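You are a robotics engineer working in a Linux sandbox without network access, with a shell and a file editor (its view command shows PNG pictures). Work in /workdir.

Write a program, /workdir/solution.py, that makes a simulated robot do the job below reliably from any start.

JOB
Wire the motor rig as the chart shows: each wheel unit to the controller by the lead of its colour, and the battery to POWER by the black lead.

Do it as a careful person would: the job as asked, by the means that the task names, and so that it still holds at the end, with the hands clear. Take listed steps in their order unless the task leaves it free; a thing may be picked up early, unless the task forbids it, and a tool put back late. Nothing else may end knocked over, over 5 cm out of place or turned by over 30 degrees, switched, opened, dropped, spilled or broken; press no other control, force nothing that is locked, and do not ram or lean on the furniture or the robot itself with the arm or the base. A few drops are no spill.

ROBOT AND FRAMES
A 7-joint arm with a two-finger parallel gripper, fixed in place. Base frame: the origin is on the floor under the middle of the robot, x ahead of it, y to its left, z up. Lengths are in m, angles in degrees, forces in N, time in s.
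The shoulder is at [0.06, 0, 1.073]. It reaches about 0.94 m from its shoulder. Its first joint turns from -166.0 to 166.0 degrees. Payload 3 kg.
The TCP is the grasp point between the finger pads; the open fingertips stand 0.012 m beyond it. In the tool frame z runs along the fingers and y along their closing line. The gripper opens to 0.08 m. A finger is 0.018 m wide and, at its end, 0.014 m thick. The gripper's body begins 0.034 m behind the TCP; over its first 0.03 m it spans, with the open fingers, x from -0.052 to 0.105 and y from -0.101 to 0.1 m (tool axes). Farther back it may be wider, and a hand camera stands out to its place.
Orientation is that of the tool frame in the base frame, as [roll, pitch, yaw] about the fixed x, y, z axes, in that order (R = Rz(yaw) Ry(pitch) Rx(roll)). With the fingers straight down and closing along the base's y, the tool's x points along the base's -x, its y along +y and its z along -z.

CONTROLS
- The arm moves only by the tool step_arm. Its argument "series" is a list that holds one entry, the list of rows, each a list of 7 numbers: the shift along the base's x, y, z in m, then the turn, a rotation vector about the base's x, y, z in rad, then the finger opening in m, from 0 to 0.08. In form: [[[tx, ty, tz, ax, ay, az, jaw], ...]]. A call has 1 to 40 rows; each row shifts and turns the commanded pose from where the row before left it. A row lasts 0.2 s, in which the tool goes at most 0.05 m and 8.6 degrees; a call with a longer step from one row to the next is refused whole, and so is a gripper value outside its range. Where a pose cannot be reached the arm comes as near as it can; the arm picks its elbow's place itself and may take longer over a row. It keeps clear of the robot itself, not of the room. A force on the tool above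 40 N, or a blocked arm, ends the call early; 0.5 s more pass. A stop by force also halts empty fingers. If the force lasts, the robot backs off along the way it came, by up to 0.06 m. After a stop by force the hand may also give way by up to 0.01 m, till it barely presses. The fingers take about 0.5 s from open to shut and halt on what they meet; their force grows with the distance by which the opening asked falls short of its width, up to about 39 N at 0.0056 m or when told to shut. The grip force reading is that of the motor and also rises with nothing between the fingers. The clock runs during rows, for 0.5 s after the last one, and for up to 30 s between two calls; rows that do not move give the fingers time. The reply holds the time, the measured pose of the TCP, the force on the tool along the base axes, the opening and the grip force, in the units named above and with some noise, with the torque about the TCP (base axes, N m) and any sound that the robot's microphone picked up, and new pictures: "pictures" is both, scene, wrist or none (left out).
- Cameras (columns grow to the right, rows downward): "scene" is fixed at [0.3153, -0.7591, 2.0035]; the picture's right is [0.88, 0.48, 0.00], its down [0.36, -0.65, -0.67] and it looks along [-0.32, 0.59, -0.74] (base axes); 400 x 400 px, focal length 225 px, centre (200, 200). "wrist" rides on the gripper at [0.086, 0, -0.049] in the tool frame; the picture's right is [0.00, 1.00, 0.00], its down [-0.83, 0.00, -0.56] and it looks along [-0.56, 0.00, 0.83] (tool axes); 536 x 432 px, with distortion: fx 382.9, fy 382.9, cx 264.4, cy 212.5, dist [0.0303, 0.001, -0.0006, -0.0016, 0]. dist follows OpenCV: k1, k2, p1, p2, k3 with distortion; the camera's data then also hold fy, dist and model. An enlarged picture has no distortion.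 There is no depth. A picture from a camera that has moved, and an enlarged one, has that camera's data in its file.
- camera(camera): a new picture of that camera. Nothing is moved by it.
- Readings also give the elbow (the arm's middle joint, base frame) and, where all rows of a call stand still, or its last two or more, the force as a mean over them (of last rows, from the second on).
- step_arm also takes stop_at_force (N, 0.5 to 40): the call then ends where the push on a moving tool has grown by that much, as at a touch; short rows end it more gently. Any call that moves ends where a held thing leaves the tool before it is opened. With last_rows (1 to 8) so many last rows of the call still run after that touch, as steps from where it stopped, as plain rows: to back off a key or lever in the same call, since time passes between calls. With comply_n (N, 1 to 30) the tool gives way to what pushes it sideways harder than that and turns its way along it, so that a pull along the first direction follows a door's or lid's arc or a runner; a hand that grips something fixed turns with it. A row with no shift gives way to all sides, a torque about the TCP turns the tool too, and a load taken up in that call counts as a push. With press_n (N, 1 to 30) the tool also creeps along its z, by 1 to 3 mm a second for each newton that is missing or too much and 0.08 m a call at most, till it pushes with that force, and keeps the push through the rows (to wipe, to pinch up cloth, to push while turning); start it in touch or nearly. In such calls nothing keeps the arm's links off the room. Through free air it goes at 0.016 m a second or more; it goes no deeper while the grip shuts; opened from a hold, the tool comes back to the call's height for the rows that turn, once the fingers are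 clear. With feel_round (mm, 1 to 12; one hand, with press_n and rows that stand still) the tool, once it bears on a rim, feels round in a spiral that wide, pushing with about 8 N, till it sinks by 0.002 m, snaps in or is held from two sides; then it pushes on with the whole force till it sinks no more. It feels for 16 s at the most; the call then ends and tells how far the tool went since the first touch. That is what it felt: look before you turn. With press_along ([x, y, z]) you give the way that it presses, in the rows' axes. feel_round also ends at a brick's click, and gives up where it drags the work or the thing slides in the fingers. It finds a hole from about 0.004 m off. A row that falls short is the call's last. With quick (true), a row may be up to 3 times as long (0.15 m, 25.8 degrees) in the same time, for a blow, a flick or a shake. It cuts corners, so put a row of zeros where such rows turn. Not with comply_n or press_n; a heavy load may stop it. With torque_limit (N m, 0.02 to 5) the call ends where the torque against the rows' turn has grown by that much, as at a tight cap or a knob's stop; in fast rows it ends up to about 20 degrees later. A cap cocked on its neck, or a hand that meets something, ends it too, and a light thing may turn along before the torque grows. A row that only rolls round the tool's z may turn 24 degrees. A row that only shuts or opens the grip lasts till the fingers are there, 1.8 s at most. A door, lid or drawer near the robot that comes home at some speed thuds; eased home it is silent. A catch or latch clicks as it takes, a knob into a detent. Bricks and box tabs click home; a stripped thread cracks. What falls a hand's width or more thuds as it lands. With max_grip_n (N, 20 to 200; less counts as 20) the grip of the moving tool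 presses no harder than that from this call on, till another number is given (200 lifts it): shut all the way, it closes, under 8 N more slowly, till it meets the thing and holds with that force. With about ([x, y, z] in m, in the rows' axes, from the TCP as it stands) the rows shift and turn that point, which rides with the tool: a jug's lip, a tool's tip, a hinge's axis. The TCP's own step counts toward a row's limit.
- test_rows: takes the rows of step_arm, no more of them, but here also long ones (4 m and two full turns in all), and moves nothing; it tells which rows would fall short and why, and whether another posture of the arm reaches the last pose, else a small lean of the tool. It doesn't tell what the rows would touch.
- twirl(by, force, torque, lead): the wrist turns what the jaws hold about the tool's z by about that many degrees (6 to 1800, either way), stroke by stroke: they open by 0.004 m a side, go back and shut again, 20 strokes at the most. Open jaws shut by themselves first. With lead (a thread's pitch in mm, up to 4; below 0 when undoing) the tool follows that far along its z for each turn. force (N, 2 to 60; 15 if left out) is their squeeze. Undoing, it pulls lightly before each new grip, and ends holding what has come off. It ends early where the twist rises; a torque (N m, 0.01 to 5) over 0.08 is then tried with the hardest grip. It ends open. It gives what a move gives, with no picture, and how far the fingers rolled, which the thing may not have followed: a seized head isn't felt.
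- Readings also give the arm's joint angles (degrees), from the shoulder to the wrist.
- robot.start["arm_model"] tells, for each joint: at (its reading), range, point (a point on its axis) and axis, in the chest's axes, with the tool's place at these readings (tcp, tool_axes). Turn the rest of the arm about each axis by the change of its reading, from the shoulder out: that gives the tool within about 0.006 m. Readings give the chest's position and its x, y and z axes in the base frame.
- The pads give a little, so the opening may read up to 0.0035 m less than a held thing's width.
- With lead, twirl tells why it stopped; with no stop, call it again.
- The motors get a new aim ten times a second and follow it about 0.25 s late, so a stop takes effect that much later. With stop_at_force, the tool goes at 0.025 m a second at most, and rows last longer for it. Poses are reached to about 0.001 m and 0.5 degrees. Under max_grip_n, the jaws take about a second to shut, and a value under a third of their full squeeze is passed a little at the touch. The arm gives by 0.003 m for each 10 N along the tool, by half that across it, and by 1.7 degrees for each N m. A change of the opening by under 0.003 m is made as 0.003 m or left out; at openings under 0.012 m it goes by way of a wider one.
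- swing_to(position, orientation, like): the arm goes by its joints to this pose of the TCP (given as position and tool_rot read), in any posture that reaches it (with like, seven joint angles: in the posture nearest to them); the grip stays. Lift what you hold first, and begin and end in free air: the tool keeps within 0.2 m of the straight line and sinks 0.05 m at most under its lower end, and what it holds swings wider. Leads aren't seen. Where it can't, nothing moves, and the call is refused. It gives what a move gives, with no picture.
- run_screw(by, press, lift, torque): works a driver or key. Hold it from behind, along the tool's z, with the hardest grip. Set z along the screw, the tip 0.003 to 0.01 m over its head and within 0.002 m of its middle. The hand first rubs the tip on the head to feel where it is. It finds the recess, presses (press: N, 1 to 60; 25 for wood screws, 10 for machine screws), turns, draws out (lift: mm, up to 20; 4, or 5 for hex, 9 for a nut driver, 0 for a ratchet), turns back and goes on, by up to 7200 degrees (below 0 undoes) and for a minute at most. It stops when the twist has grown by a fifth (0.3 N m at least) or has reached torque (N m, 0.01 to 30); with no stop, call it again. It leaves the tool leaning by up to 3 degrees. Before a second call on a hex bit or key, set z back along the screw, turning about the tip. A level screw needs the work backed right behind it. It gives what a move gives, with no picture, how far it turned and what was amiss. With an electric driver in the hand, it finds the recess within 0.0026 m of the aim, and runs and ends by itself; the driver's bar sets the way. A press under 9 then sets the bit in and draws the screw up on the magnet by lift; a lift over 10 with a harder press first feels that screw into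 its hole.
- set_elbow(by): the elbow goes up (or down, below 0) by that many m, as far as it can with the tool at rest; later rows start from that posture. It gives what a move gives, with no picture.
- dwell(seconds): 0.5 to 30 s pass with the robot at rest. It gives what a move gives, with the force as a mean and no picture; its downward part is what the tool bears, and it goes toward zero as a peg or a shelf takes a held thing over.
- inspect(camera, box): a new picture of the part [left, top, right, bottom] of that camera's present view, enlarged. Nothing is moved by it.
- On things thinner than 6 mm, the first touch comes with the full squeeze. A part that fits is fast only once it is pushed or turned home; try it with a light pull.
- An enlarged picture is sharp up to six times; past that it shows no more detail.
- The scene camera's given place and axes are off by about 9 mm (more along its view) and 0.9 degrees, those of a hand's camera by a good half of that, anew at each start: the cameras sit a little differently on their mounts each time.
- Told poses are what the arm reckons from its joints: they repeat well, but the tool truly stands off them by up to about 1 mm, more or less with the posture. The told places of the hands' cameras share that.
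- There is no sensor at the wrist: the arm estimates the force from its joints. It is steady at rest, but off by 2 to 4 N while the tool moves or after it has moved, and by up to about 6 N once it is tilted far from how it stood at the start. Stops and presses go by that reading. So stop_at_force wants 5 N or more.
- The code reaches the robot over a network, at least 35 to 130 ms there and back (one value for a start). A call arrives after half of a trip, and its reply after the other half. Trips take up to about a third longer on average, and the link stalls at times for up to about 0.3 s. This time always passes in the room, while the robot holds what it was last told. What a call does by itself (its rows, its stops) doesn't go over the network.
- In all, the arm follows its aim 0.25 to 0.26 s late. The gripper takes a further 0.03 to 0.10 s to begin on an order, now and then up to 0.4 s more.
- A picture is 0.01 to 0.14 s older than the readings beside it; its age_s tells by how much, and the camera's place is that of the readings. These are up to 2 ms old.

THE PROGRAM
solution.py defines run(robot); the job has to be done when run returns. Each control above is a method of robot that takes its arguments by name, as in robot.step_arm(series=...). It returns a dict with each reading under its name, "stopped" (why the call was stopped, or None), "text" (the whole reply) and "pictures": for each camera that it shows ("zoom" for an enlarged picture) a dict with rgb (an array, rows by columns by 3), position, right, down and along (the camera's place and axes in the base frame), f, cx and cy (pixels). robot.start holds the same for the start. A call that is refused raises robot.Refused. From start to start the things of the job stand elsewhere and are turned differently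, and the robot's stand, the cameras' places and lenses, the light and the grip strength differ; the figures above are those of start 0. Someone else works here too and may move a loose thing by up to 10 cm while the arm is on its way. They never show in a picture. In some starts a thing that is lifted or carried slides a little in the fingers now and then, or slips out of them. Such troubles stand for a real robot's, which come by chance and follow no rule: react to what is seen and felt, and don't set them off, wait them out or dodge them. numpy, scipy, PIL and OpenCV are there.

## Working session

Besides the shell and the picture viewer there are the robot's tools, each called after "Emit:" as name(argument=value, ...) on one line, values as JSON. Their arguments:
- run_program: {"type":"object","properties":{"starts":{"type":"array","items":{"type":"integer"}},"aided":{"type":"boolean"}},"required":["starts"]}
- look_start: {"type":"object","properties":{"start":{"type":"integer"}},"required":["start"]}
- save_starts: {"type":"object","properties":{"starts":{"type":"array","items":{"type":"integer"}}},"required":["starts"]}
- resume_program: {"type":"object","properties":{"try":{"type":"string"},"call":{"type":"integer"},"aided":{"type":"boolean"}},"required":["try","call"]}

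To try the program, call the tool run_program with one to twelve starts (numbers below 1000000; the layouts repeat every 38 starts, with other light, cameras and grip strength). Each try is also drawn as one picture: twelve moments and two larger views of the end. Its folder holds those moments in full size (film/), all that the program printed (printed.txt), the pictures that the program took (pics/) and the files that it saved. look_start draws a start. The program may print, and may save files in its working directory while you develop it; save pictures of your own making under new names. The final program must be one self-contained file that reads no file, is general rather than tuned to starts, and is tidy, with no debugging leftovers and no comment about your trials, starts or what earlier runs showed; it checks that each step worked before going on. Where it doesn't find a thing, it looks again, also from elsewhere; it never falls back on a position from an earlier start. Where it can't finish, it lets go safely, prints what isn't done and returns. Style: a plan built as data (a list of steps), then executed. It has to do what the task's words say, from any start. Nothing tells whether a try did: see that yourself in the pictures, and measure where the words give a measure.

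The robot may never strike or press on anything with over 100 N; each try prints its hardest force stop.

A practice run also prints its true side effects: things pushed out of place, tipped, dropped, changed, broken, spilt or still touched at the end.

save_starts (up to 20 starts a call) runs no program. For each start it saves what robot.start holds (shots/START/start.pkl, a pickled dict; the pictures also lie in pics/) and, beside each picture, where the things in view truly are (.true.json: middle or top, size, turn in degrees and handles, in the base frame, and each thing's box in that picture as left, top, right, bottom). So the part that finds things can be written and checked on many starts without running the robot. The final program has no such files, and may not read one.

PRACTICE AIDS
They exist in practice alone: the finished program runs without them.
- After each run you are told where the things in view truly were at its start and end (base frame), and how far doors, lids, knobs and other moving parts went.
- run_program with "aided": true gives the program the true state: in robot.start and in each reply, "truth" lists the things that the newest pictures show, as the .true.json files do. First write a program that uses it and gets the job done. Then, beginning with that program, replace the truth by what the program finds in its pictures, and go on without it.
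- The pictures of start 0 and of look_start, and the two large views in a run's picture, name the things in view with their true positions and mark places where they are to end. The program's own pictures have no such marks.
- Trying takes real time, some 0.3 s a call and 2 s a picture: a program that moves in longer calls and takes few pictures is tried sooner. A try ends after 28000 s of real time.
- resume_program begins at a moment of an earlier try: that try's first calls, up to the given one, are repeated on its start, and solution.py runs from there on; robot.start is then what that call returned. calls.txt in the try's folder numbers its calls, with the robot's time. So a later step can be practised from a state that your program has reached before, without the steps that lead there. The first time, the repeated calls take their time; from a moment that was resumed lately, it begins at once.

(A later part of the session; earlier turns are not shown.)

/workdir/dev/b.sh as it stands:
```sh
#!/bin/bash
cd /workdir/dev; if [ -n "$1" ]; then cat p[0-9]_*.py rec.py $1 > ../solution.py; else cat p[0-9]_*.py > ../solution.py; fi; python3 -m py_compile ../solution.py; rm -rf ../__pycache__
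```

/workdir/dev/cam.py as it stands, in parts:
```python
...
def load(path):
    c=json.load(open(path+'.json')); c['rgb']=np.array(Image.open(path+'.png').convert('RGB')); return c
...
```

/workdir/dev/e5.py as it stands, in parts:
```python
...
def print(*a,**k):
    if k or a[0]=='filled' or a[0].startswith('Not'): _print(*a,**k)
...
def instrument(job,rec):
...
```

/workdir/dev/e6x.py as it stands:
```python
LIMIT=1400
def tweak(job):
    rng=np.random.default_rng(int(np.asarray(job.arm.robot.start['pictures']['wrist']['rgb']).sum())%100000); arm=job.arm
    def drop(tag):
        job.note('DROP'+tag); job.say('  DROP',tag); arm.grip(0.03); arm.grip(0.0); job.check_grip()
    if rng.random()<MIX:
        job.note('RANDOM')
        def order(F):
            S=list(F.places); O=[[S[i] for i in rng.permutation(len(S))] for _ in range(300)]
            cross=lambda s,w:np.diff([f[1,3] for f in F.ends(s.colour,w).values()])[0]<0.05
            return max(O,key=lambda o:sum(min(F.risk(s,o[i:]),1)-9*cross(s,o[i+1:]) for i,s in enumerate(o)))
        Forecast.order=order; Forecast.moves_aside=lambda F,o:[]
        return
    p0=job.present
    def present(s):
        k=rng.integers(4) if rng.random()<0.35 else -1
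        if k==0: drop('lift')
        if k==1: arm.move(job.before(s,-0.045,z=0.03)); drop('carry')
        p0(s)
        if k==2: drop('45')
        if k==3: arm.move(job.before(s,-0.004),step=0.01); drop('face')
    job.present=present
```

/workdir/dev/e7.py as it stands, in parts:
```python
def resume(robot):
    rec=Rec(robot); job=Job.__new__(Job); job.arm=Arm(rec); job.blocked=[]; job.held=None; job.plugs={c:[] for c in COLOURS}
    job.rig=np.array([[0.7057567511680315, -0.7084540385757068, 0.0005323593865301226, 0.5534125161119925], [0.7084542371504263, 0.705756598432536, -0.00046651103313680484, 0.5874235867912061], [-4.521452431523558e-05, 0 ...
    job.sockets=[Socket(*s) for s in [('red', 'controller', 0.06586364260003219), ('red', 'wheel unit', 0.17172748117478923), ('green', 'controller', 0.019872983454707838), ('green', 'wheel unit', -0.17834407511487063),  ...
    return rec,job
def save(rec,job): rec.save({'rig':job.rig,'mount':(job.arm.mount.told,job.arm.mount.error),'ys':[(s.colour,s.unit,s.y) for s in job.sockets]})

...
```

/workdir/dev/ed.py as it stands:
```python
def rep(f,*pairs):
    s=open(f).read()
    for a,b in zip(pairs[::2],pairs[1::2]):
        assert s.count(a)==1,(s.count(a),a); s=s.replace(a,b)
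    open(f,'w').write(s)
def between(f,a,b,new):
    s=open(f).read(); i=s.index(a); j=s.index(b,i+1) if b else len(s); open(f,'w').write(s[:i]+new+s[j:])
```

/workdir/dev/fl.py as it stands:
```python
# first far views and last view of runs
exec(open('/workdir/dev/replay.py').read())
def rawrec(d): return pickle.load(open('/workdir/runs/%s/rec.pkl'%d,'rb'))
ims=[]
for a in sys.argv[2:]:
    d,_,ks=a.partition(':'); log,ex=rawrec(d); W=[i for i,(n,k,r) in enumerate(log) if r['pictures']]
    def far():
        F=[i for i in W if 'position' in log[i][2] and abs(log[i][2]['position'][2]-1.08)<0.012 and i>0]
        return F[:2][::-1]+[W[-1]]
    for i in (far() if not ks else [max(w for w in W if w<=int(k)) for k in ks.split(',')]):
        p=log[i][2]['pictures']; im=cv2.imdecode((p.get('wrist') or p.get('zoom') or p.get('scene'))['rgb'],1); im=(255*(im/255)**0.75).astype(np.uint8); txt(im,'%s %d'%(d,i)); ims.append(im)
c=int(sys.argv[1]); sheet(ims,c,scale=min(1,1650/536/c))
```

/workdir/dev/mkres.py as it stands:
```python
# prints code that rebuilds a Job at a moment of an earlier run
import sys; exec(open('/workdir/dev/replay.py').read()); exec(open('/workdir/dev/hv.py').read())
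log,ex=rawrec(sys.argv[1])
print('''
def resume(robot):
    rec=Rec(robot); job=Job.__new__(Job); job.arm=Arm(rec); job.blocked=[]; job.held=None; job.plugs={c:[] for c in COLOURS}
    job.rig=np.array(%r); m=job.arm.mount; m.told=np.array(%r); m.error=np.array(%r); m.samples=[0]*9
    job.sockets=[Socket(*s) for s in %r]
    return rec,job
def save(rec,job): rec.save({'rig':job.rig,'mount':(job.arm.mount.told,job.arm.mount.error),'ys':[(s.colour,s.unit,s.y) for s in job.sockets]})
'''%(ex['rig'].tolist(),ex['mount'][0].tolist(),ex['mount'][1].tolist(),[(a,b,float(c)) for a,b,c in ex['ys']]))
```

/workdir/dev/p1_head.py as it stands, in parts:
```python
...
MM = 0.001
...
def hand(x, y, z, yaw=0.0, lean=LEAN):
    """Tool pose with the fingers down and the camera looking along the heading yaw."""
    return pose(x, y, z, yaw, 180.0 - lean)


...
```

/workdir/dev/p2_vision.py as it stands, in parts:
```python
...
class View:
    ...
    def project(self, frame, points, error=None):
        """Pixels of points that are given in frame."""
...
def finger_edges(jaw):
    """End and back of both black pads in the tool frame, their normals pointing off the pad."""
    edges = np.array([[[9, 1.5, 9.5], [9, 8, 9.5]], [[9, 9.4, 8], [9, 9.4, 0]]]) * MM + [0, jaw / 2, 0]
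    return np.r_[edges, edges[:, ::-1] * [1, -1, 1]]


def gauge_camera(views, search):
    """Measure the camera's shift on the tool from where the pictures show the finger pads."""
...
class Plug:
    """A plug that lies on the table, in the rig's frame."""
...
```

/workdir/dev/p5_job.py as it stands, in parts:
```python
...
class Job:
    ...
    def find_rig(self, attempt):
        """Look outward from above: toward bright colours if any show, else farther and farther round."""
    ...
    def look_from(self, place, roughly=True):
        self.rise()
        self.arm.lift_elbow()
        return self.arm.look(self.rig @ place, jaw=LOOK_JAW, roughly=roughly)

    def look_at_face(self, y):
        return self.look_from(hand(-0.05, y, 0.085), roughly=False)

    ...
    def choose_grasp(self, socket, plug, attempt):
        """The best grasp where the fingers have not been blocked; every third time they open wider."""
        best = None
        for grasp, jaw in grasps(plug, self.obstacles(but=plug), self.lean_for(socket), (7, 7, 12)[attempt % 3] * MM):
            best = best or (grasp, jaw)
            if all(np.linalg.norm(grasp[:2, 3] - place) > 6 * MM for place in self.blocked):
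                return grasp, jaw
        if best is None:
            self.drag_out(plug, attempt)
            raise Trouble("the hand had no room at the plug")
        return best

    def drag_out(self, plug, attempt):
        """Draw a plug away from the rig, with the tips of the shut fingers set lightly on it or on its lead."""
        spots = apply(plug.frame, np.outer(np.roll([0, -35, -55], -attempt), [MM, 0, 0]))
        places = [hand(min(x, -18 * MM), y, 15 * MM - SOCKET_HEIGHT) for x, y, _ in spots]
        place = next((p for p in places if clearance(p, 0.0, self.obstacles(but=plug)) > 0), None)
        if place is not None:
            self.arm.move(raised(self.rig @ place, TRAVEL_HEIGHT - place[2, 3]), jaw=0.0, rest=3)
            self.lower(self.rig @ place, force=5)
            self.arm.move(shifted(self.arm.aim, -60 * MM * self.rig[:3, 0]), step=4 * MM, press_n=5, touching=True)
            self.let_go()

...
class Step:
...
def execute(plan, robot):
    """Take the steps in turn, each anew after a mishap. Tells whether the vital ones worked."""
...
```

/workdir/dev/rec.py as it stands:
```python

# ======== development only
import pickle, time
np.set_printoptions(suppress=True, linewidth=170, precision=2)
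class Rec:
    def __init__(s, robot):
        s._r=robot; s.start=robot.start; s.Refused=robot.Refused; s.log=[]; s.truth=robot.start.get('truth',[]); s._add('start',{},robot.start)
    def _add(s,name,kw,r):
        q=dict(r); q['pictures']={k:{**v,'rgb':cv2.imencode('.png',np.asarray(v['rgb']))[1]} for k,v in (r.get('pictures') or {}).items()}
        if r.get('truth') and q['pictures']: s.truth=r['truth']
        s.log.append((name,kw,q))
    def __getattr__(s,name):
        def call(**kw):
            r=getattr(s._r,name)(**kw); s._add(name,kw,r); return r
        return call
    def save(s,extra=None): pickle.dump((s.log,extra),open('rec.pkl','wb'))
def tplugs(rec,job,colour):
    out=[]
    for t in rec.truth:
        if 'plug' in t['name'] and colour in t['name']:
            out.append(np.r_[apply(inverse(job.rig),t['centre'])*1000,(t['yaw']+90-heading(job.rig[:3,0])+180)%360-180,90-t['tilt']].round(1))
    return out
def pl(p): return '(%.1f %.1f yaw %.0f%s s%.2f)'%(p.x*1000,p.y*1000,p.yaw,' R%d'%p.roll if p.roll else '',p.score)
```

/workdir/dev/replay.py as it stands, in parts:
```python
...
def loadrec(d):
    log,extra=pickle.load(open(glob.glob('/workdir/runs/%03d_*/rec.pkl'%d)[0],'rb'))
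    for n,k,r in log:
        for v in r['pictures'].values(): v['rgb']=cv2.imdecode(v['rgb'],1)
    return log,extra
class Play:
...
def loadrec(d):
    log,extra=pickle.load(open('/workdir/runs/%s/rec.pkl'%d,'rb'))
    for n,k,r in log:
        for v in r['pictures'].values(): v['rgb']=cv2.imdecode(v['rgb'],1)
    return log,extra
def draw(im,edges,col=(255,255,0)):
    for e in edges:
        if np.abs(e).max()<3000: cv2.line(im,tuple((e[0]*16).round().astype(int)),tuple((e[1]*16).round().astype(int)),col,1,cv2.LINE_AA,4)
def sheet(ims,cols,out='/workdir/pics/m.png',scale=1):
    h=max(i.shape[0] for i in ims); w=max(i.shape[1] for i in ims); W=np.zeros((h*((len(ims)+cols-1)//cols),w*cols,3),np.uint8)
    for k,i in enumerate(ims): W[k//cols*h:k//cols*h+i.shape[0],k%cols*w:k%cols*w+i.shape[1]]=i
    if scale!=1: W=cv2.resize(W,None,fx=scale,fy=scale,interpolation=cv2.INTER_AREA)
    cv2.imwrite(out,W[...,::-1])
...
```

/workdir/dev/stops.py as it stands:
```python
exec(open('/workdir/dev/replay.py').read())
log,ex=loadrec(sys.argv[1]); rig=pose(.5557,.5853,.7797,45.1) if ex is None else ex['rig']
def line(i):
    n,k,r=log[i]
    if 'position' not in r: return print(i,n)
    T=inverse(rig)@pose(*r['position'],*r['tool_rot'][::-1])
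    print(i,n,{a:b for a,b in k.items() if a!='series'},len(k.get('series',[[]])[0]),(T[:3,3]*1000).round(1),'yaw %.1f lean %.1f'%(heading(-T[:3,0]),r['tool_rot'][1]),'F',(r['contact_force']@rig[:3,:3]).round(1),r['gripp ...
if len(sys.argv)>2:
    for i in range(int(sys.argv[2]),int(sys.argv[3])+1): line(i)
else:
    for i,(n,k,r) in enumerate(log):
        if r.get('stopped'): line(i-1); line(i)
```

```bash
cd /workdir/dev; python3 stops.py 019_start38 30 51 | cut -c1-170; python3 fl.py 4 019_start38:12,21,30,38,40,51
```

```text
30 step_arm {'pictures': 'wrist'} 9 [ -51.  -268.4   42.2] yaw -0.0 lean 9.7 F [ 0.8  0.1 -0.1] 0.04 469.3  
31 step_arm {} 11 [ -42.1 -266.3   42.3] yaw -86.9 lean 4.1 F [ 1.6 -0.6 -0.5] 0.0291 474.2  
32 step_arm {'stop_at_force': 12.0} 2 [ -42.  -266.    -0.8] yaw -86.7 lean 4.1 F [ 1.2 -0.4  0.4] 0.0291 476.4  
33 step_arm {'stop_at_force': 7} 8 [ -42.  -265.9  -18.6] yaw -86.7 lean 4.1 F [ 1.3 -2.1  1.5] 0.0291 478.6  
34 step_arm {} 2 [ -42.  -265.9  -18.5] yaw -86.7 lean 4.6 F [ 1.6 -1.5  0.9] 0.0133 479.8  
35 step_arm {'stop_at_force': 12.0} 2 [ -42.1 -265.2   42.1] yaw -86.7 lean 4.6 F [ 1.8 -1.1 -0.3] 0.0133 482.7  
36 step_arm {'pictures': 'wrist'} 2 [ -42.  -265.3   42. ] yaw -86.7 lean 4.6 F [ 1.8 -1.1 -0.1] 0.0133 483.7  
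37 step_arm {'stop_at_force': 12.0} 12 [ -68.6 -288.5   22.6] yaw -0.3 lean 2.5 F [ 2.  -0.6 -0.2] 0.0133 487.4  
38 step_arm {'pictures': 'wrist'} 2 [ -68.7 -288.3   22.4] yaw 0.2 lean 2.5 F [ 0.9 -0.2  0.9] 0.0133 488.3  
39 inspect
40 step_arm {'stop_at_force': 12.0} 4 [ -36.7 -288.8    8.8] yaw -0.1 lean 20.0 F [ 1.2 -1.1 -0.2] 0.0133 491.1  
41 step_arm {} 3 [ -31.4 -288.9    8.4] yaw -0.1 lean 19.9 F [ 1.6 -0.9  0.4] 0.0133 492.3  
42 step_arm {} 2 [ -28.2 -288.4    8.6] yaw -0.1 lean 19.9 F [ 0.1 -0.9 -0.1] 0.0133 493.2  
43 step_arm {} 7 [ -25.1 -288.4    9.8] yaw 0.0 lean 19.9 F [-7.6  1.9  3.8] 0.0133 495.2  
44 step_arm {} 5 [ -23.3 -288.4    9.6] yaw 0.1 lean 19.7 F [-11.2   1.6   3.7] 0.0133 496.7  
45 step_arm {} 5 [ -22.1 -288.2    9.7] yaw 0.0 lean 19.6 F [-14.6   1.    5.2] 0.0133 498.3  
46 step_arm {} 5 [ -18.2 -288.4    9.7] yaw 0.0 lean 19.7 F [-9.2  2.1  4.7] 0.0133 499.8  snap
47 step_arm {} 4 [ -18.2 -288.4    9.7] yaw -0.1 lean 19.6 F [-16.3   2.6   6.1] 0.0133 501.2  
48 step_arm {} 3 [ -18.2 -288.4    9.7] yaw -0.1 lean 19.7 F [-2.2  0.4  2.8] 0.0133 502.3  
49 step_arm {} 2 [ -18.2 -288.4    9.7] yaw -0.1 lean 19.7 F [ 2.  -1.1  0.6] 0.0213 503.7  
50 step_arm {'stop_at_force': 7} 2 [ -16.9 -288.9   51.8] yaw -0.1 lean 19.7 F [ 2.5 -0.9 -0.2] 0.0213 505.9  
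51 step_arm {'pictures': 'wrist'} 4 [ -50.5 -288.9   84.8] yaw -0.0 lean 9.9 F [ 2.4 -0.  -1.2] 0.0403 507.3  
```

View /workdir/pics/m.png

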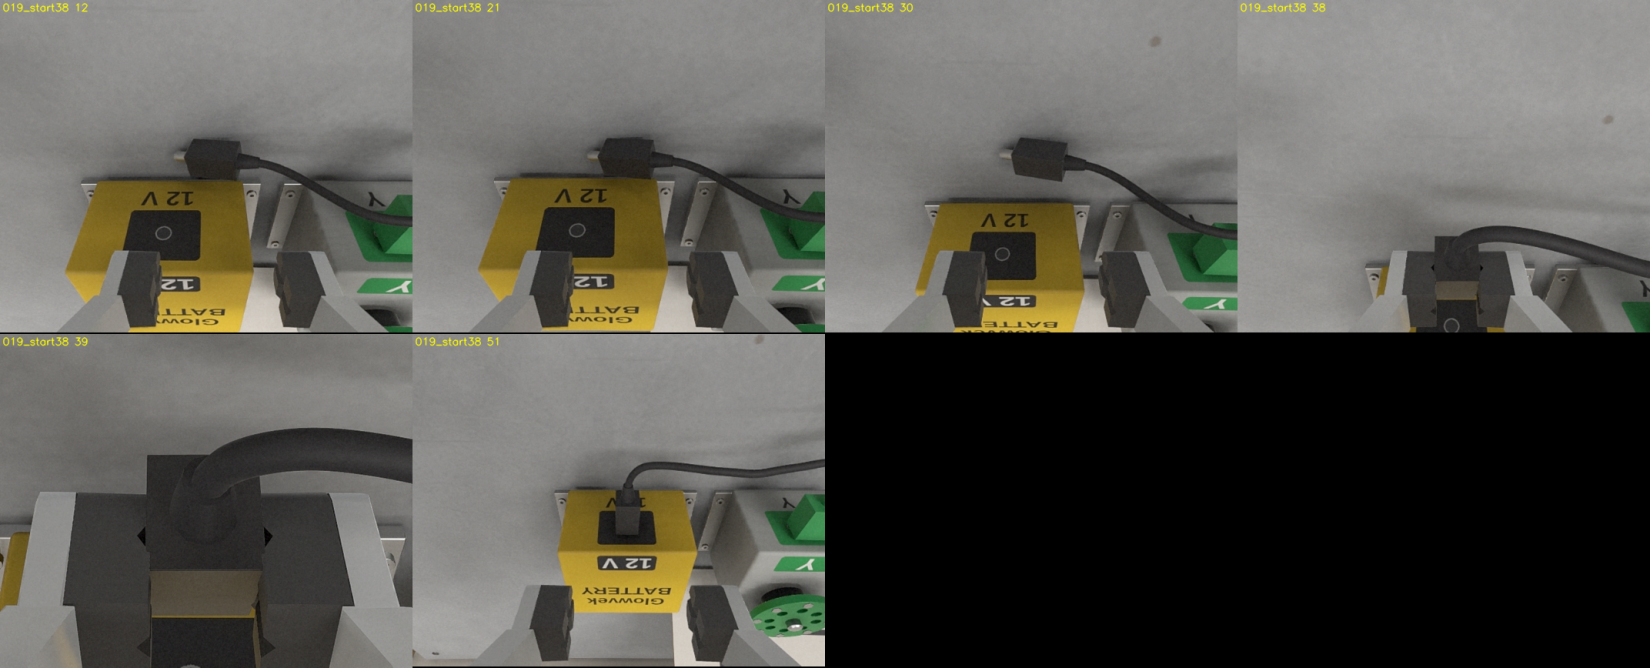

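```bash
cd /workdir/dev; python3 - <<'E'
from ed import *
rep('p5_job.py','self.drag_out(plug, attempt)','self.drag_out(plug)','def drag_out(self, plug, attempt)','def drag_out(self, plug)','np.outer(np.roll([0, -35, -55], -attempt), [MM, 0, 0])','np.outer([0, 12, -12, -35, -55], [MM, 0, 0])')
E
(python3 mkres.py 017_start38; cat e5.py; cat <<'E'
def run(robot):
    rec,job=resume(robot); instrument(job,rec); job.arm.jaw=0.027
    for s in job.sockets: s.filled=(s.colour,s.unit)==('green','wheel unit')
    s=[s for s in job.sockets if (s.colour,s.unit)==('black','controller')][0]
    P=lambda c,*a:[Plug(c,x/1e3,y/1e3,w) for x,y,w in a]
    job.plugs=dict(red=P('red',(-93.5,31.7,0),(-98.7,129,7)),green=P('green',(-94,-57,-17)),blue=P('blue',(-69,199,-10),(-48,296,-9)),black=P('black',(-49.8,-182.6,-9),(-65,-281,-9)))
    try: execute([Step('c',partial(job.connect,s),4)],rec); job.look_at_face(-.13)
    finally: print('filled',sum(s.filled for s in job.sockets),*job.ev); save(rec,job)
E
) > e7.py; bash b.sh e7.py
```

```text
(no output)
```

Emit:
resume_program(try="017_start38", call=26, aided=true)

```text
start 38: the program ran to its end; ended at 136 s after 37 calls; force stops 0; side effects: none; picture: runs/020_start38/film.png
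truly, at the start (base frame, m): red motor lead middle [0.341, 0.488, 0.743]; green motor lead middle [0.43, 0.39, 0.743]; blue motor lead middle [0.233, 0.652, 0.743]; black power lead middle [0.578, 0.309, 0.743]; black power plug middle [0.707, 0.342, 0.747], turned -54.0 degrees
truly, at the end (base frame, m): red motor lead middle [0.341, 0.488, 0.743]; green motor lead middle [0.547, 0.374, 0.765]; green motor plug middle [0.531, 0.49, 0.747], turned -19.0 degrees; green motor plug middle [0.67, 0.452, 0.78], turned -46.0 degrees; blue motor lead middle [0.233, 0.652, 0.743]; black power lead middle [0.556, 0.369, 0.751]; black power plug middle [0.596, 0.527, 0.78], turned -45.0 degrees; wiring chart middle [0.719, 0.703, 0.873], turned -46.0 degrees
filled 2 8:plug has to be freed fro
```

```bash
cd /workdir/dev; (cat e5.py; echo MIX=0.35; cat e6x.py) > e6.py; bash b.sh e6.py
```

```text
(no output)
```

Emit:
run_program(starts=[76,78,79,81,83,86,87,88,90,91,93,95], aided=true)

```text
start 76: the program ran to its end; ended at 436 s after 235 calls; force stops 0; side effects: none; picture: runs/021_start76/film.png
truly, at the start (base frame, m): red motor lead middle [0.341, 0.488, 0.743]; red motor plug middle [0.393, 0.608, 0.747], turned -38.0 degrees; red motor plug middle [0.465, 0.543, 0.747], turned -48.0 degrees; green motor lead middle [0.43, 0.39, 0.743]; green motor plug middle [0.528, 0.48, 0.747], turned -66.0 degrees; green motor plug middle [0.564, 0.386, 0.747], turned -70.0 degrees; blue motor lead middle [0.234, 0.652, 0.743]; black power lead middle [0.578, 0.309, 0.743]; black power plug middle [0.648, 0.423, 0.747], turned -54.0 degrees; black power plug middle [0.707, 0.342, 0.747], turned -54.0 degrees
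truly, at the end (base frame, m): red motor lead middle [0.381, 0.57, 0.758]; red motor plug middle [0.423, 0.699, 0.78], turned -45.0 degrees; red motor plug middle [0.498, 0.624, 0.78], turned -45.0 degrees; green motor lead middle [0.517, 0.442, 0.758]; green motor plug middle [0.531, 0.591, 0.78], turned -45.0 degrees; green motor plug middle [0.671, 0.452, 0.78], turned -45.0 degrees; blue motor lead middle [0.387, 0.594, 0.764]; blue motor plug middle [0.352, 0.77, 0.78], turned -45.0 degrees; blue motor plug middle [0.563, 0.559, 0.78], turned -45.0 degrees; black power lead middle [0.59, 0.371, 0.759]; black power plug middle [0.596, 0.527, 0.78], turned -45.0 degrees; black power plug middle [0.749, 0.374, 0.78], turned -45.0 degrees
filled 8 101:DROP45 103:plug slipped out of fing 113:DROPlift 115:plug slipped out of fing 126:DROPcarry 128:plug slipped out of fing 203:DROPcarry 205:plug slipped out of fing | 0.8 0.0 1.0 0.8 0.5 0.2 -0.2 0.8

start 78: the program ran to its end; ended at 409 s after 211 calls; force stops 0; side effects: none; picture: runs/021_start78/film.png
truly, at the start (base frame, m): red motor lead middle [0.163, 0.528, 0.743]; red motor plug middle [0.255, 0.625, 0.747], turned -66.0 degrees; red motor plug middle [0.296, 0.534, 0.747], turned -66.0 degrees; green motor lead middle [0.294, 0.362, 0.743]; green motor plug middle [0.354, 0.481, 0.747], turned -49.0 degrees; green motor plug middle [0.42, 0.405, 0.747], turned -49.0 degrees; blue motor lead middle [0.069, 0.471, 0.738]; blue motor plug middle [0.126, 0.591, 0.747], turned -48.0 degrees; blue motor plug middle [0.194, 0.517, 0.747], turned -46.0 degrees; black power lead middle [0.409, 0.313, 0.743]; black power plug middle [0.493, 0.416, 0.747], turned -61.0 degrees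; black power plug middle [0.542, 0.329, 0.747], turned -61.0 degrees
truly, at the end (base frame, m): red motor lead middle [0.24, 0.57, 0.757]; red motor plug middle [0.282, 0.699, 0.78], turned -45.0 degrees; red motor plug middle [0.357, 0.624, 0.78], turned -45.0 degrees; green motor lead middle [0.375, 0.442, 0.759]; green motor plug middle [0.389, 0.591, 0.78], turned -45.0 degrees; green motor plug middle [0.529, 0.451, 0.78], turned -45.0 degrees; blue motor lead middle [0.246, 0.593, 0.763]; blue motor plug middle [0.211, 0.77, 0.78], turned -45.0 degrees; blue motor plug middle [0.422, 0.559, 0.78], turned -45.0 degrees; black power lead middle [0.449, 0.371, 0.759]; black power plug middle [0.454, 0.527, 0.78], turned -45.0 degrees; black power plug middle [0.607, 0.374, 0.78], turned -45.0 degrees
filled 8 82:DROPface 84:plug slipped out of fing 116:DROPlift 118:plug slipped out of fing | 0.2 0.5 0.8 0.2 0.2 0.5 0.0 0.5

start 79: the program ran to its end; ended at 403 s after 212 calls; force stops 0; side effects: none; picture: runs/021_start79/film.png
truly, at the start (base frame, m): red motor lead middle [0.309, 0.356, 0.743]; red motor plug middle [0.385, 0.465, 0.747], turned -12.0 degrees; green motor lead middle [0.398, 0.274, 0.743]; green motor plug middle [0.462, 0.393, 0.747], turned -50.0 degrees; green motor plug middle [0.524, 0.315, 0.747], turned -51.0 degrees; blue motor lead middle [0.115, 0.461, 0.743]; black power lead middle [0.32, 0.254, 0.745]; black power plug middle [0.429, 0.337, 0.747], turned -71.0 degrees; black power plug middle [0.451, 0.239, 0.749], turned -74.0 degrees
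truly, at the end (base frame, m): red motor lead middle [0.272, 0.466, 0.757]; red motor plug middle [0.317, 0.593, 0.78], turned -45.0 degrees; red motor plug middle [0.392, 0.518, 0.78], turned -45.0 degrees; green motor lead middle [0.41, 0.336, 0.758]; green motor plug middle [0.425, 0.485, 0.78], turned -45.0 degrees; green motor plug middle [0.565, 0.345, 0.78], turned -45.0 degrees; blue motor lead middle [0.281, 0.487, 0.764]; blue motor plug middle [0.246, 0.664, 0.78], turned -45.0 degrees; blue motor plug middle [0.457, 0.453, 0.78], turned -45.0 degrees; black power lead middle [0.486, 0.263, 0.759]; black power plug middle [0.49, 0.421, 0.78], turned -45.0 degrees; black power plug middle [0.643, 0.268, 0.78], turned -45.0 degrees
filled 8 39:DROPface 41:plug slipped out of fing 180:DROPcarry 182:plug slipped out of fing | 0.2 0.2 0.8 0.0 -0.2 0.2 -0.2 0.5

start 81: the program ran to its end; ended at 438 s after 212 calls; force stops 0; side effects: none; picture: runs/021_start81/film.png
truly, at the start (base frame, m): red motor lead middle [0.262, 0.408, 0.743]; green motor lead middle [0.383, 0.348, 0.743]; blue motor lead middle [0.171, 0.502, 0.743]; black power lead middle [0.53, 0.227, 0.743]; black power plug middle [0.64, 0.303, 0.747], turned -78.0 degrees; black power plug middle [0.662, 0.205, 0.747], turned -78.0 degrees
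truly, at the end (base frame, m): red motor lead middle [0.296, 0.513, 0.759]; red motor plug middle [0.352, 0.628, 0.78], turned -45.0 degrees; red motor plug middle [0.427, 0.553, 0.78], turned -45.0 degrees; green motor lead middle [0.442, 0.399, 0.765]; green motor plug middle [0.459, 0.521, 0.779], turned -46.0 degrees; green motor plug middle [0.6, 0.381, 0.78], turned -45.0 degrees; blue motor lead middle [0.324, 0.536, 0.77]; blue motor plug middle [0.282, 0.699, 0.78], turned -45.0 degrees; blue motor plug middle [0.492, 0.488, 0.78], turned -44.0 degrees; black power lead middle [0.521, 0.299, 0.759]; black power plug middle [0.525, 0.456, 0.78], turned -45.0 degrees; black power plug middle [0.678, 0.303, 0.78], turned -45.0 degrees
filled 8 0:RANDOM 101:plug has to be freed fro 178:plug has to be freed fro | 0.0 -0.2 1.0 0.0 1.8 0.5 0.0 0.0

start 83: the program ran to its end; ended at 1196 s after 479 calls; force stops 0; side effects: none; picture: runs/021_start83/film.png
truly, at the start (base frame, m): red motor lead middle [0.235, 0.396, 0.743]; red motor plug middle [0.276, 0.539, 0.747], turned -23.0 degrees; red motor plug middle [0.336, 0.454, 0.747], turned -33.0 degrees; green motor lead middle [0.375, 0.351, 0.744]; green motor plug middle [0.425, 0.473, 0.747], turned -39.0 degrees; green motor plug middle [0.497, 0.407, 0.747], turned -48.0 degrees; blue motor lead middle [0.125, 0.569, 0.743]; blue motor plug middle [0.182, 0.69, 0.747], turned -47.0 degrees; blue motor plug middle [0.25, 0.617, 0.747], turned -47.0 degrees; black power lead middle [0.367, 0.297, 0.743]; black power plug middle [0.428, 0.416, 0.747], turned -47.0 degrees; black power plug middle [0.493, 0.341, 0.747], turned -49.0 degrees
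truly, at the end (base frame, m): red motor lead middle [0.302, 0.516, 0.794]; red motor plug middle [0.317, 0.663, 0.78], turned -44.0 degrees; red motor plug middle [0.36, 0.559, 0.751], turned -67.0 degrees; green motor lead middle [0.412, 0.404, 0.758]; green motor plug middle [0.425, 0.556, 0.78], turned -44.0 degrees; green motor plug middle [0.565, 0.416, 0.78], turned -45.0 degrees; blue motor lead middle [0.29, 0.562, 0.76]; blue motor plug middle [0.246, 0.734, 0.78], turned -45.0 degrees; blue motor plug middle [0.456, 0.523, 0.78], turned -46.0 degrees; black power lead middle [0.485, 0.336, 0.757]; black power plug middle [0.49, 0.491, 0.78], turned -45.0 degrees; black power plug middle [0.643, 0.339, 0.78], turned -45.0 degrees
Not done: the red lead to the controller.
filled 7 0:RANDOM 78:plug has to be freed fro 92:plug has to be freed fro 101:search2 107:plug has to be freed fro 116:search2 121:fingers missed plug 127:fingers missed plug 130:search3 139:plug has slid too far in 172:search5 178:plug has to be freed fro 192:plug has to be freed fro 206:plug has to be turned fi 218:plug has to be turned fi 230:plug has to be turned fi 242:plug has to be turned fi 293:not every plug is home 322:plug has to be turned fi 334:plug has to be turned fi 341:search2 348:plug has to be turned fi 355:search2 361:plug has to be turned fi 368:search2 374:plug has to be turned fi 386:plug has to be turned fi 395:not every plug is home 397:search2 403:plug has to be turned fi 410:search2 417:plug has to be turned fi 424:search2 431:plug has to be turned fi 443:plug has to be turned fi 455:plug has to be turned fi 468:plug has to be turned fi 477:not every plug is home | -0.2 1.0 0.2 0.2 1.5 1.2 -0.2 1.2

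start 86: the program ran to its end; ended at 404 s after 196 calls; force stops 0; side effects: none; picture: runs/021_start86/film.png
truly, at the start (base frame, m): red motor lead middle [0.277, 0.498, 0.743]; green motor lead middle [0.418, 0.36, 0.743]; blue motor lead middle [0.117, 0.648, 0.743]; black power lead middle [0.335, 0.303, 0.742]; black power plug middle [0.469, 0.294, 0.747], turned -70.0 degrees
truly, at the end (base frame, m): red motor lead middle [0.298, 0.582, 0.757]; red motor plug middle [0.352, 0.699, 0.78], turned -45.0 degrees; red motor plug middle [0.427, 0.624, 0.78], turned -45.0 degrees; green motor lead middle [0.446, 0.442, 0.759]; green motor plug middle [0.46, 0.591, 0.78], turned -45.0 degrees; green motor plug middle [0.6, 0.451, 0.78], turned -45.0 degrees; blue motor lead middle [0.317, 0.593, 0.763]; blue motor plug middle [0.282, 0.77, 0.78], turned -45.0 degrees; blue motor plug middle [0.492, 0.559, 0.78], turned -45.0 degrees; black power lead middle [0.521, 0.369, 0.759]; black power plug middle [0.525, 0.527, 0.78], turned -45.0 degrees; black power plug middle [0.678, 0.374, 0.78], turned -45.0 degrees
filled 8 0:RANDOM 141:plug has to be freed fro | 0.0 0.2 0.0 0.5 0.0 0.0 0.2 0.5

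start 87: the program ran to its end; ended at 549 s after 289 calls; force stops 0; side effects: none; picture: runs/021_start87/film.png
truly, at the start (base frame, m): red motor lead middle [0.469, 0.302, 0.743]; red motor plug middle [0.51, 0.43, 0.747], turned -40.0 degrees; red motor plug middle [0.587, 0.366, 0.747], turned -40.0 degrees; green motor lead middle [0.571, 0.335, 0.743]; green motor plug middle [0.628, 0.455, 0.747], turned -48.0 degrees; green motor plug middle [0.696, 0.381, 0.747], turned -48.0 degrees; blue motor lead middle [0.281, 0.484, 0.743]; blue motor plug middle [0.341, 0.604, 0.747], turned -48.0 degrees; blue motor plug middle [0.407, 0.529, 0.747], turned -48.0 degrees; black power lead middle [0.59, 0.119, 0.741]; black power plug middle [0.614, 0.25, 0.747], turned -32.0 degrees
truly, at the end (base frame, m): red motor lead middle [0.448, 0.503, 0.758]; red motor plug middle [0.494, 0.628, 0.78], turned -45.0 degrees; red motor plug middle [0.569, 0.554, 0.78], turned -45.0 degrees; green motor lead middle [0.588, 0.371, 0.758]; green motor plug middle [0.601, 0.521, 0.78], turned -45.0 degrees; green motor plug middle [0.741, 0.381, 0.78], turned -45.0 degrees; blue motor lead middle [0.459, 0.524, 0.76]; blue motor plug middle [0.423, 0.699, 0.78], turned -45.0 degrees; blue motor plug middle [0.634, 0.489, 0.78], turned -45.0 degrees; black power lead middle [0.661, 0.301, 0.759]; black power plug middle [0.666, 0.456, 0.78], turned -45.0 degrees; black power plug middle [0.819, 0.303, 0.78], turned -45.0 degrees
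filled 8 29:aside 48:DROPlift 50:plug slipped out of fing 60:DROPlift 62:plug slipped out of fing 73:DROPcarry 75:plug slipped out of fing 86:DROPcarry 88:plug slipped out of fing 102:DROPface 104:plug slipped out of fing 181:DROPface 183:plug slipped out of fing 257:DROPlift 259:plug slipped out of fing | 0.5 0.8 0.8 0.0 0.5 0.5 0.0 1.0

start 88: the program ran to its end; ended at 484 s after 225 calls; force stops 0; side effects: none; picture: runs/021_start88/film.png
truly, at the start (base frame, m): red motor lead middle [0.331, 0.426, 0.743]; red motor plug middle [0.403, 0.539, 0.747], turned -54.0 degrees; red motor plug middle [0.461, 0.458, 0.747], turned -54.0 degrees; green motor lead middle [0.413, 0.332, 0.743]; green motor plug middle [0.502, 0.432, 0.747], turned -64.0 degrees; green motor plug middle [0.546, 0.342, 0.747], turned -64.0 degrees; blue motor lead middle [0.211, 0.459, 0.742]; blue motor plug middle [0.262, 0.583, 0.747], turned -44.0 degrees; blue motor plug middle [0.334, 0.513, 0.747], turned -44.0 degrees; black power lead middle [0.571, 0.22, 0.743]; black power plug middle [0.641, 0.333, 0.747], turned -54.0 degrees; black power plug middle [0.7, 0.252, 0.747], turned -54.0 degrees
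truly, at the end (base frame, m): red motor lead middle [0.38, 0.5, 0.758]; red motor plug middle [0.423, 0.628, 0.78], turned -45.0 degrees; red motor plug middle [0.498, 0.554, 0.78], turned -45.0 degrees; green motor lead middle [0.511, 0.405, 0.76]; green motor plug middle [0.53, 0.521, 0.78], turned -45.0 degrees; green motor plug middle [0.67, 0.381, 0.78], turned -44.0 degrees; blue motor lead middle [0.387, 0.523, 0.766]; blue motor plug middle [0.352, 0.699, 0.78], turned -45.0 degrees; blue motor plug middle [0.563, 0.488, 0.78], turned -45.0 degrees; black power lead middle [0.592, 0.298, 0.759]; black power plug middle [0.596, 0.456, 0.78], turned -45.0 degrees; black power plug middle [0.749, 0.303, 0.78], turned -45.0 degrees
filled 8 0:RANDOM 56:plug has to be freed fro 87:search4 93:plug has to be freed fro 107:plug has to be freed fro 108:in row 2: the force on the tool changed  | 0.5 0.2 1.2 1.2 0.5 0.2 1.0 1.0

start 90: the program ran to its end; ended at 21 s after 9 calls; force stops 0; side effects: none; picture: runs/021_start90/film.png
truly, at the start (base frame, m): black power lead middle [0.604, 0.289, 0.743]; black power plug middle [0.722, 0.352, 0.747], turned -40.0 degrees
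truly, at the end (base frame, m): red motor lead middle [0.338, 0.497, 0.743]; red motor plug middle [0.381, 0.623, 0.747], turned -41.0 degrees; red motor plug middle [0.457, 0.558, 0.747], turned -41.0 degrees; green motor lead middle [0.412, 0.393, 0.743]; green motor plug middle [0.496, 0.496, 0.747], turned -61.0 degrees; green motor plug middle [0.545, 0.408, 0.747], turned -61.0 degrees; blue motor plug middle [0.315, 0.634, 0.747], turned -38.0 degrees; black power lead middle [0.604, 0.289, 0.743]; black power plug middle [0.645, 0.416, 0.747], turned -40.0 degrees; black power plug middle [0.722, 0.352, 0.747], turned -40.0 degrees
Not done: no lead is plugged in.
filled 0 4:finger pads are not made 6:finger pads are not made 8:finger pads are not made |

start 91: the program ran to its end; ended at 735 s after 392 calls; force stops 0; side effects: none; picture: runs/021_start91/film.png
truly, at the start (base frame, m): red motor lead middle [0.316, 0.385, 0.743]; red motor plug middle [0.339, 0.517, 0.747], turned -32.0 degrees; red motor plug middle [0.424, 0.464, 0.747], turned -32.0 degrees; green motor lead middle [0.472, 0.278, 0.743]; green motor plug middle [0.443, 0.408, 0.747], turned -10.0 degrees; green motor plug middle [0.542, 0.392, 0.747], turned -10.0 degrees; blue motor lead middle [0.19, 0.615, 0.743]; blue motor plug middle [0.322, 0.635, 0.747], turned -60.0 degrees; black power lead middle [0.631, 0.212, 0.743]; black power plug middle [0.68, 0.336, 0.747], turned -44.0 degrees; black power plug middle [0.752, 0.267, 0.747], turned -44.0 degrees
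truly, at the end (base frame, m): red motor lead middle [0.337, 0.543, 0.757]; red motor plug middle [0.388, 0.664, 0.78], turned -45.0 degrees; red motor plug middle [0.463, 0.589, 0.78], turned -45.0 degrees; green motor lead middle [0.481, 0.407, 0.757]; green motor plug middle [0.495, 0.556, 0.78], turned -45.0 degrees; green motor plug middle [0.635, 0.416, 0.78], turned -45.0 degrees; blue motor lead middle [0.351, 0.559, 0.764]; blue motor plug middle [0.317, 0.734, 0.78], turned -45.0 degrees; blue motor plug middle [0.528, 0.523, 0.78], turned -45.0 degrees; black power lead middle [0.555, 0.335, 0.759]; black power plug middle [0.561, 0.491, 0.78], turned -45.0 degrees; black power plug middle [0.713, 0.339, 0.78], turned -45.0 degrees
filled 8 15:DROPlift 17:plug slipped out of fing 27:DROPlift 29:plug slipped out of fing 40:DROPcarry 42:plug slipped out of fing 52:DROPlift 54:plug slipped out of fing 57:elbow 78:aside 121:DROP45 123:plug slipped out of fing 155:DROPcarry 157:plug slipped out of fing 212:DROP45 214:plug slipped out of fing 249:DROPface 251:plug slipped out of fing 262:DROPlift 264:plug slipped out of fing 275:DROPlift 277:plug slipped out of fing 313:DROPface 315:plug slipped out of fing 325:plug has to be freed fro 343:plug has slid too far in 358:DROPcarry 360:plug slipped out of fing | -0.2 -0.5 -0.2 -0.2 0.5 0.0 0.0 0.2

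start 93: the program ran to its end; ended at 433 s after 220 calls; force stops 0; side effects: none; picture: runs/021_start93/film.png
truly, at the start (base frame, m): red motor lead middle [0.317, 0.479, 0.743]; red motor plug middle [0.405, 0.579, 0.747], turned -63.0 degrees; red motor plug middle [0.45, 0.49, 0.747], turned -63.0 degrees; green motor lead middle [0.406, 0.327, 0.743]; green motor plug middle [0.512, 0.409, 0.747], turned -74.0 degrees; green motor plug middle [0.539, 0.313, 0.747], turned -74.0 degrees; blue motor lead middle [0.193, 0.638, 0.743]; blue motor plug middle [0.326, 0.625, 0.747], turned -74.0 degrees; black power lead middle [0.6, 0.14, 0.743]; black power plug middle [0.642, 0.267, 0.747], turned -40.0 degrees
truly, at the end (base frame, m): red motor lead middle [0.378, 0.502, 0.758]; red motor plug middle [0.423, 0.628, 0.78], turned -45.0 degrees; red motor plug middle [0.498, 0.553, 0.78], turned -45.0 degrees; green motor lead middle [0.518, 0.37, 0.758]; green motor plug middle [0.531, 0.521, 0.78], turned -45.0 degrees; green motor plug middle [0.671, 0.381, 0.78], turned -45.0 degrees; blue motor lead middle [0.388, 0.522, 0.764]; blue motor plug middle [0.353, 0.699, 0.78], turned -45.0 degrees; blue motor plug middle [0.563, 0.488, 0.78], turned -45.0 degrees; black power lead middle [0.59, 0.3, 0.759]; black power plug middle [0.596, 0.456, 0.78], turned -45.0 degrees; black power plug middle [0.749, 0.303, 0.78], turned -45.0 degrees
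filled 8 38:DROP45 40:plug slipped out of fing 71:DROPlift 73:plug slipped out of fing 83:DROPlift 85:plug slipped out of fing | 0.5 0.5 0.5 0.8 1.2 0.5 0.0 1.5

start 95: the program ran to its end; ended at 379 s after 194 calls; force stops 0; side effects: none; picture: runs/021_start95/film.png
truly, at the start (base frame, m): red motor lead middle [0.304, 0.478, 0.743]; red motor plug middle [0.41, 0.559, 0.747], turned -31.0 degrees; green motor lead middle [0.33, 0.398, 0.744]; green motor plug middle [0.333, 0.532, 0.747], turned -23.0 degrees; green motor plug middle [0.425, 0.492, 0.747], turned -22.0 degrees; blue motor lead middle [0.144, 0.66, 0.743]; black power lead middle [0.486, 0.339, 0.743]; black power plug middle [0.504, 0.472, 0.747], turned -30.0 degrees; black power plug middle [0.591, 0.422, 0.747], turned -30.0 degrees
truly, at the end (base frame, m): red motor lead middle [0.31, 0.57, 0.758]; red motor plug middle [0.352, 0.699, 0.78], turned -45.0 degrees; red motor plug middle [0.427, 0.624, 0.78], turned -45.0 degrees; green motor lead middle [0.449, 0.439, 0.759]; green motor plug middle [0.46, 0.592, 0.78], turned -45.0 degrees; green motor plug middle [0.6, 0.452, 0.78], turned -45.0 degrees; blue motor lead middle [0.316, 0.594, 0.764]; blue motor plug middle [0.281, 0.77, 0.78], turned -45.0 degrees; blue motor plug middle [0.492, 0.559, 0.78], turned -45.0 degrees; black power lead middle [0.521, 0.369, 0.759]; black power plug middle [0.525, 0.527, 0.78], turned -45.0 degrees; black power plug middle [0.678, 0.374, 0.78], turned -45.0 degrees
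filled 8 78:DROPcarry 80:plug slipped out of fing | 0.8 0.2 0.5 0.0 0.8 0.2 -0.2 0.5
```

```bash
cd /workdir/dev; cat > t11.py <<'E'
exec(open('/workdir/dev/replay.py').read())
ims=[]
_fe=fit_edges
def fit_edges(*a,**k):
    global SEEN; r=_fe(*a,**k); SEEN=r[1]; return r
for d in sys.argv[1:]:
    log,ex=loadrec(d); job=Job(Play(log)); job.arm.lift_elbow=lambda:0
    job.find_rig(0); far=[job.look_from(hand(-.25,s*.14,.3,lean=0)) for s in (1,-1)]
    print(d,gauge_camera(far,True),job.arm.mount.error[:3]*1000,SEEN.astype(int).tolist(),far[0].focal,far[0].centre,job.arm.mount.told[:3,3]*1000)
    for v in far:
        im=(255*(v.rgb/255)**0.7).astype(np.uint8); ims.append(cv2.resize(im[250:,100:440],None,fx=2.4,fy=2.4)); 
    for v in far:
        im=(255*(v.rgb/255)**0.7).astype(np.uint8); im=cv2.resize(im[250:,100:440],None,fx=2.4,fy=2.4); draw(im,(v.project(v.tool,finger_edges(v.jaw))-[100,250]+.5)*2.4-.5); ims.append(im)
sheet(ims,2)
E
python3 t11.py 021_start90
```

```text
021_start90 False [-8.06  1.98 18.59] [[1, 0, 1, 0], [1, 0, 1, 0]] [382.9 382.9] [264.4 212.5] [ 85.96  -0.32 -49.39]
```

View /workdir/pics/m.png

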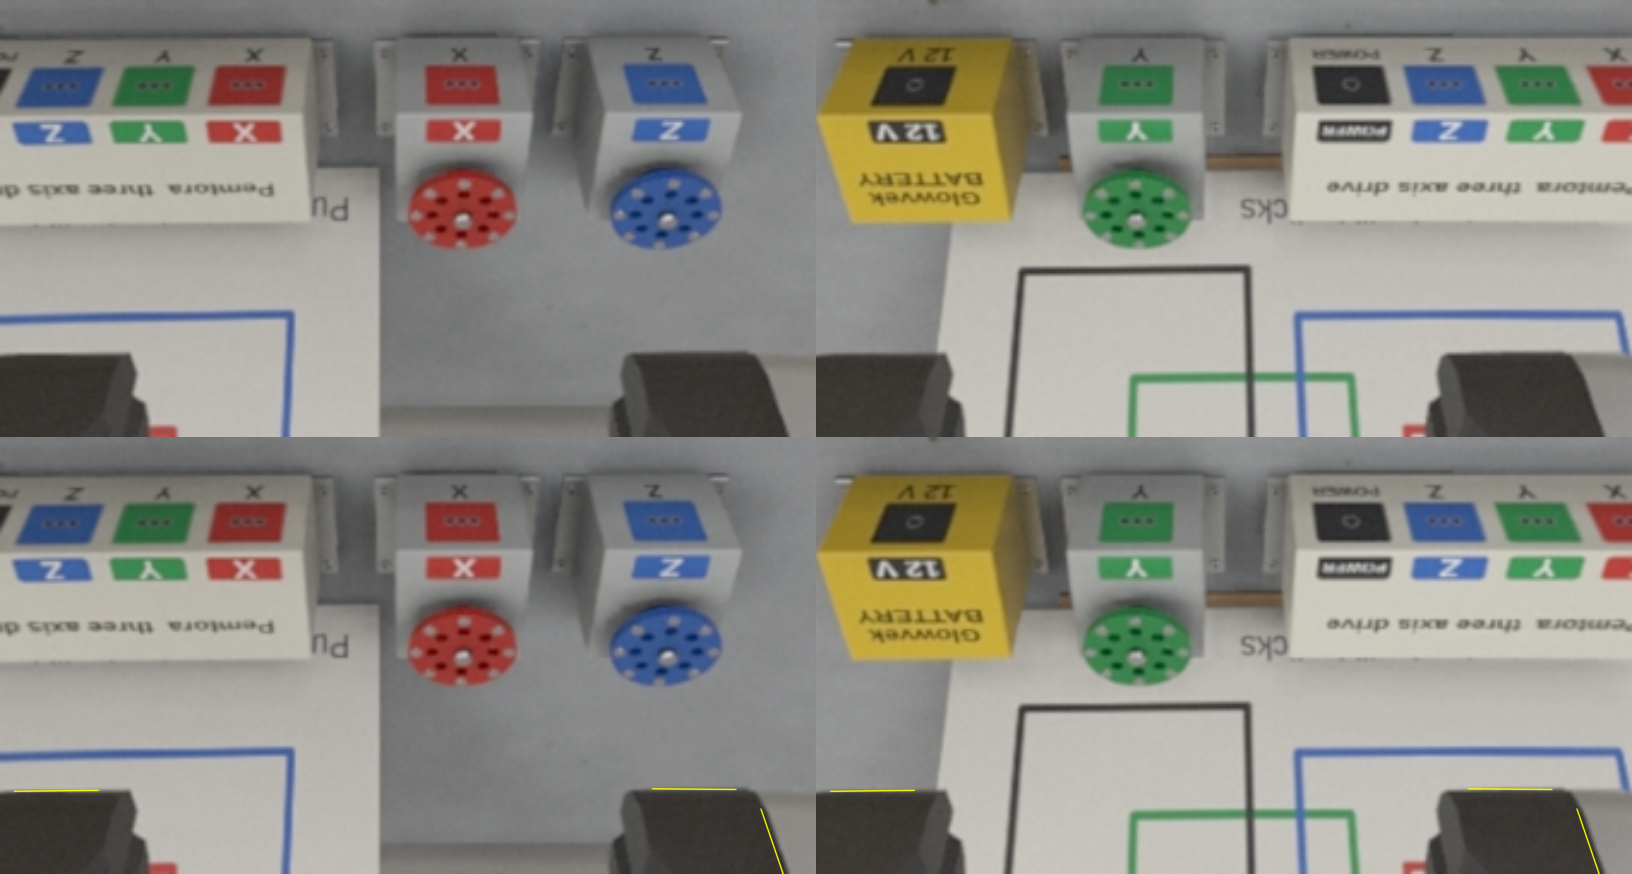

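```bash
cd /workdir/dev; cat > t12.py <<'E'
exec(open('/workdir/dev/replay.py').read())
import os
E={}
for f in sorted(glob.glob('/workdir/runs/*/rec.pkl')):
    d=f.split('/')[-2]
    if int(d[:3])<13: continue
    log,ex=pickle.load(open(f,'rb'))
    if ex and 'mount' in ex: told,e=ex['mount']; E[d[9:]]=np.r_[e[:3]@told[:3,:3]*1000,e[3:]]
A=np.array(list(E.values())); print(len(A),A.mean(0),A.std(0)); print({k:v[:3].round().astype(int).tolist() for k,v in E.items()})
E
python3 t12.py; cat th.py; ls held | wc -l; cat mkheld.py
```

```text
41 [-0.3  -0.13  0.33 -0.02 -0.02 -0.04] [2.56 2.98 7.3  0.38 0.38 0.28]
{'1': [-1, -2, -6], '13': [-1, -3, 9], '2': [2, 5, 2], '3': [-4, 3, 13], '4': [1, 2, -8], '5': [-1, 1, -1], '6': [-1, 1, 10], '7': [-1, -3, 5], '11': [-6, -3, -11], '12': [3, 1, 1], '14': [1, -2, 1], '15': [-3, -4, 4], '16': [1, -3, -7], '17': [4, -2, -5], '18': [-3, 1, -2], '8': [4, -2, 3], '9': [3, 0, -4], '38': [-5, 2, -5], '39': [-5, -4, 1], '40': [0, -1, -4], '41': [0, -1, -16], '42': [-1, 2, 2], '43': [2, 1, 5], '44': [-4, 1, -7], '45': [0, 5, 0], '46': [1, 1, -14], '57': [-3, 1, 8], '47': [1, 6, 14], '54': [2, 6, -3], '76': [0, -3, 3], '78': [0, 0, 0], '79': [-1, 5, -8], '81': [0, -6, -2], '83': [-3, -3, 4], '86': [5, 2, 1], '87': [0, 0, -2], '88': [-3, -1, 7], '90': [2, -4, 20], '91': [2, 2, 7], '93': [-1, -4, -3], '95': [0, -2, 3]}
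exec(open('/workdir/dev/replay.py').read())
U=np.array([1e3,1e3,1e3,1,1,1]); ims=[]; pats=[a for a in sys.argv[1:] if a[0]!='-']
def heldview(h,k='zoom'):
    m=Mount(); m.told,m.error=h['mount']; return View(h[k],m,h['jaw'])
rng=np.random.default_rng(0)
for f in sorted(sum((glob.glob('/workdir/dev/held/%s.pkl'%p) for p in pats),[])):
    E=[]; t0=time.time(); H=pickle.load(open(f,'rb'))
    if not H: continue
    L=open('/workdir/runs/%s/log.txt'%H[0]['run']).read().split('\n')
    for h in H:
        k=[j for j,l in enumerate(L) if l.startswith('[%d]   hold'%h['i'])]
        if not k or 'picked' not in L[k[0]-1]: continue
        g=np.array(L[k[0]-1].split('[')[2].strip(']').split(),float)/U
        if '-r' in sys.argv: g=g+rng.uniform(-1,1,6)*[5,0,4,0,0,0]/U+[0,0,0,rng.choice([-15,-8,8,15]),0,0]
        v=heldview(h); val,q=fit_held(v,h['colour'],g); P=v.tool@hold_frame(*val); t=h['truth']
        e=np.r_[(apply(P,[-0.0005,0,0])-t['centre'])@h['rig'][:3,:3]*1000,np.degrees(np.arcsin(-P[2,0]))-90+t['tilt'],heading(P[:3,0])-90-t['yaw']]; E.append(e)
        bad=abs(e[3])>1.8 or abs(e[2])>1.3 or abs(e[0])>1.5 or q<0.7
        if bad or '-v' in sys.argv:
            print(' ',h['i'],h['colour'],(val*U).round(1),'q%.2f'%q,e.round(1))
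            im=(255*(v.rgb/255)**0.6).astype(np.uint8); draw(im,v.project(P,held_edges(h['colour']))); txt(im,'%s %d'%(h['run'],h['i'])); ims.append(im)
    E=np.array(E); print(f.split('/')[-1],len(E),'median',np.median(E,0),'std',E.std(0),'t %.1f'%((time.time()-t0)/len(E)))
if ims: sheet([i[60:,100:440] for i in ims[:10]],5)
11
# collects the in-hand pictures of runs into held/*.pkl
exec(open('/workdir/dev/replay.py').read())
import os; os.makedirs('/workdir/dev/held',exist_ok=True)
for d in sys.argv[1:]:
    log,ex=loadrec(d); job=Job(Play(log))
    if 'mount' in (ex or {}): job.rig=ex['rig']; job.arm.mount.told,job.arm.mount.error=ex['mount']
    else: job.find_rig(); job.survey()
    out=[]
    for i,(n,k,r) in enumerate(log):
        if 'wrist' in r['pictures']: W=r
        if 'position' in r: R=r
        if n=='inspect' and R['gripper_width']<0.025:
            tr=[t for t in W.get('truth',[])+r.get('truth',[]) if 'plug' in t['name'] and np.linalg.norm(np.subtract(t['centre'],R['position']))<0.025]
            if tr: out.append(dict(run=d,i=i,zoom=r['pictures']['zoom'],wrist=W['pictures']['wrist'],jaw=R['gripper_width'],truth=tr[0],colour=tr[0]['name'].split()[0],mount=(job.arm.mount.told,job.arm.mount.error),rig=job.rig))
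    pickle.dump(out,open('/workdir/dev/held/%s.pkl'%d,'wb')); print(d,len(out),job.arm.mount.error*[1e3,1e3,1e3,1,1,1],job.rig[2,3])
```

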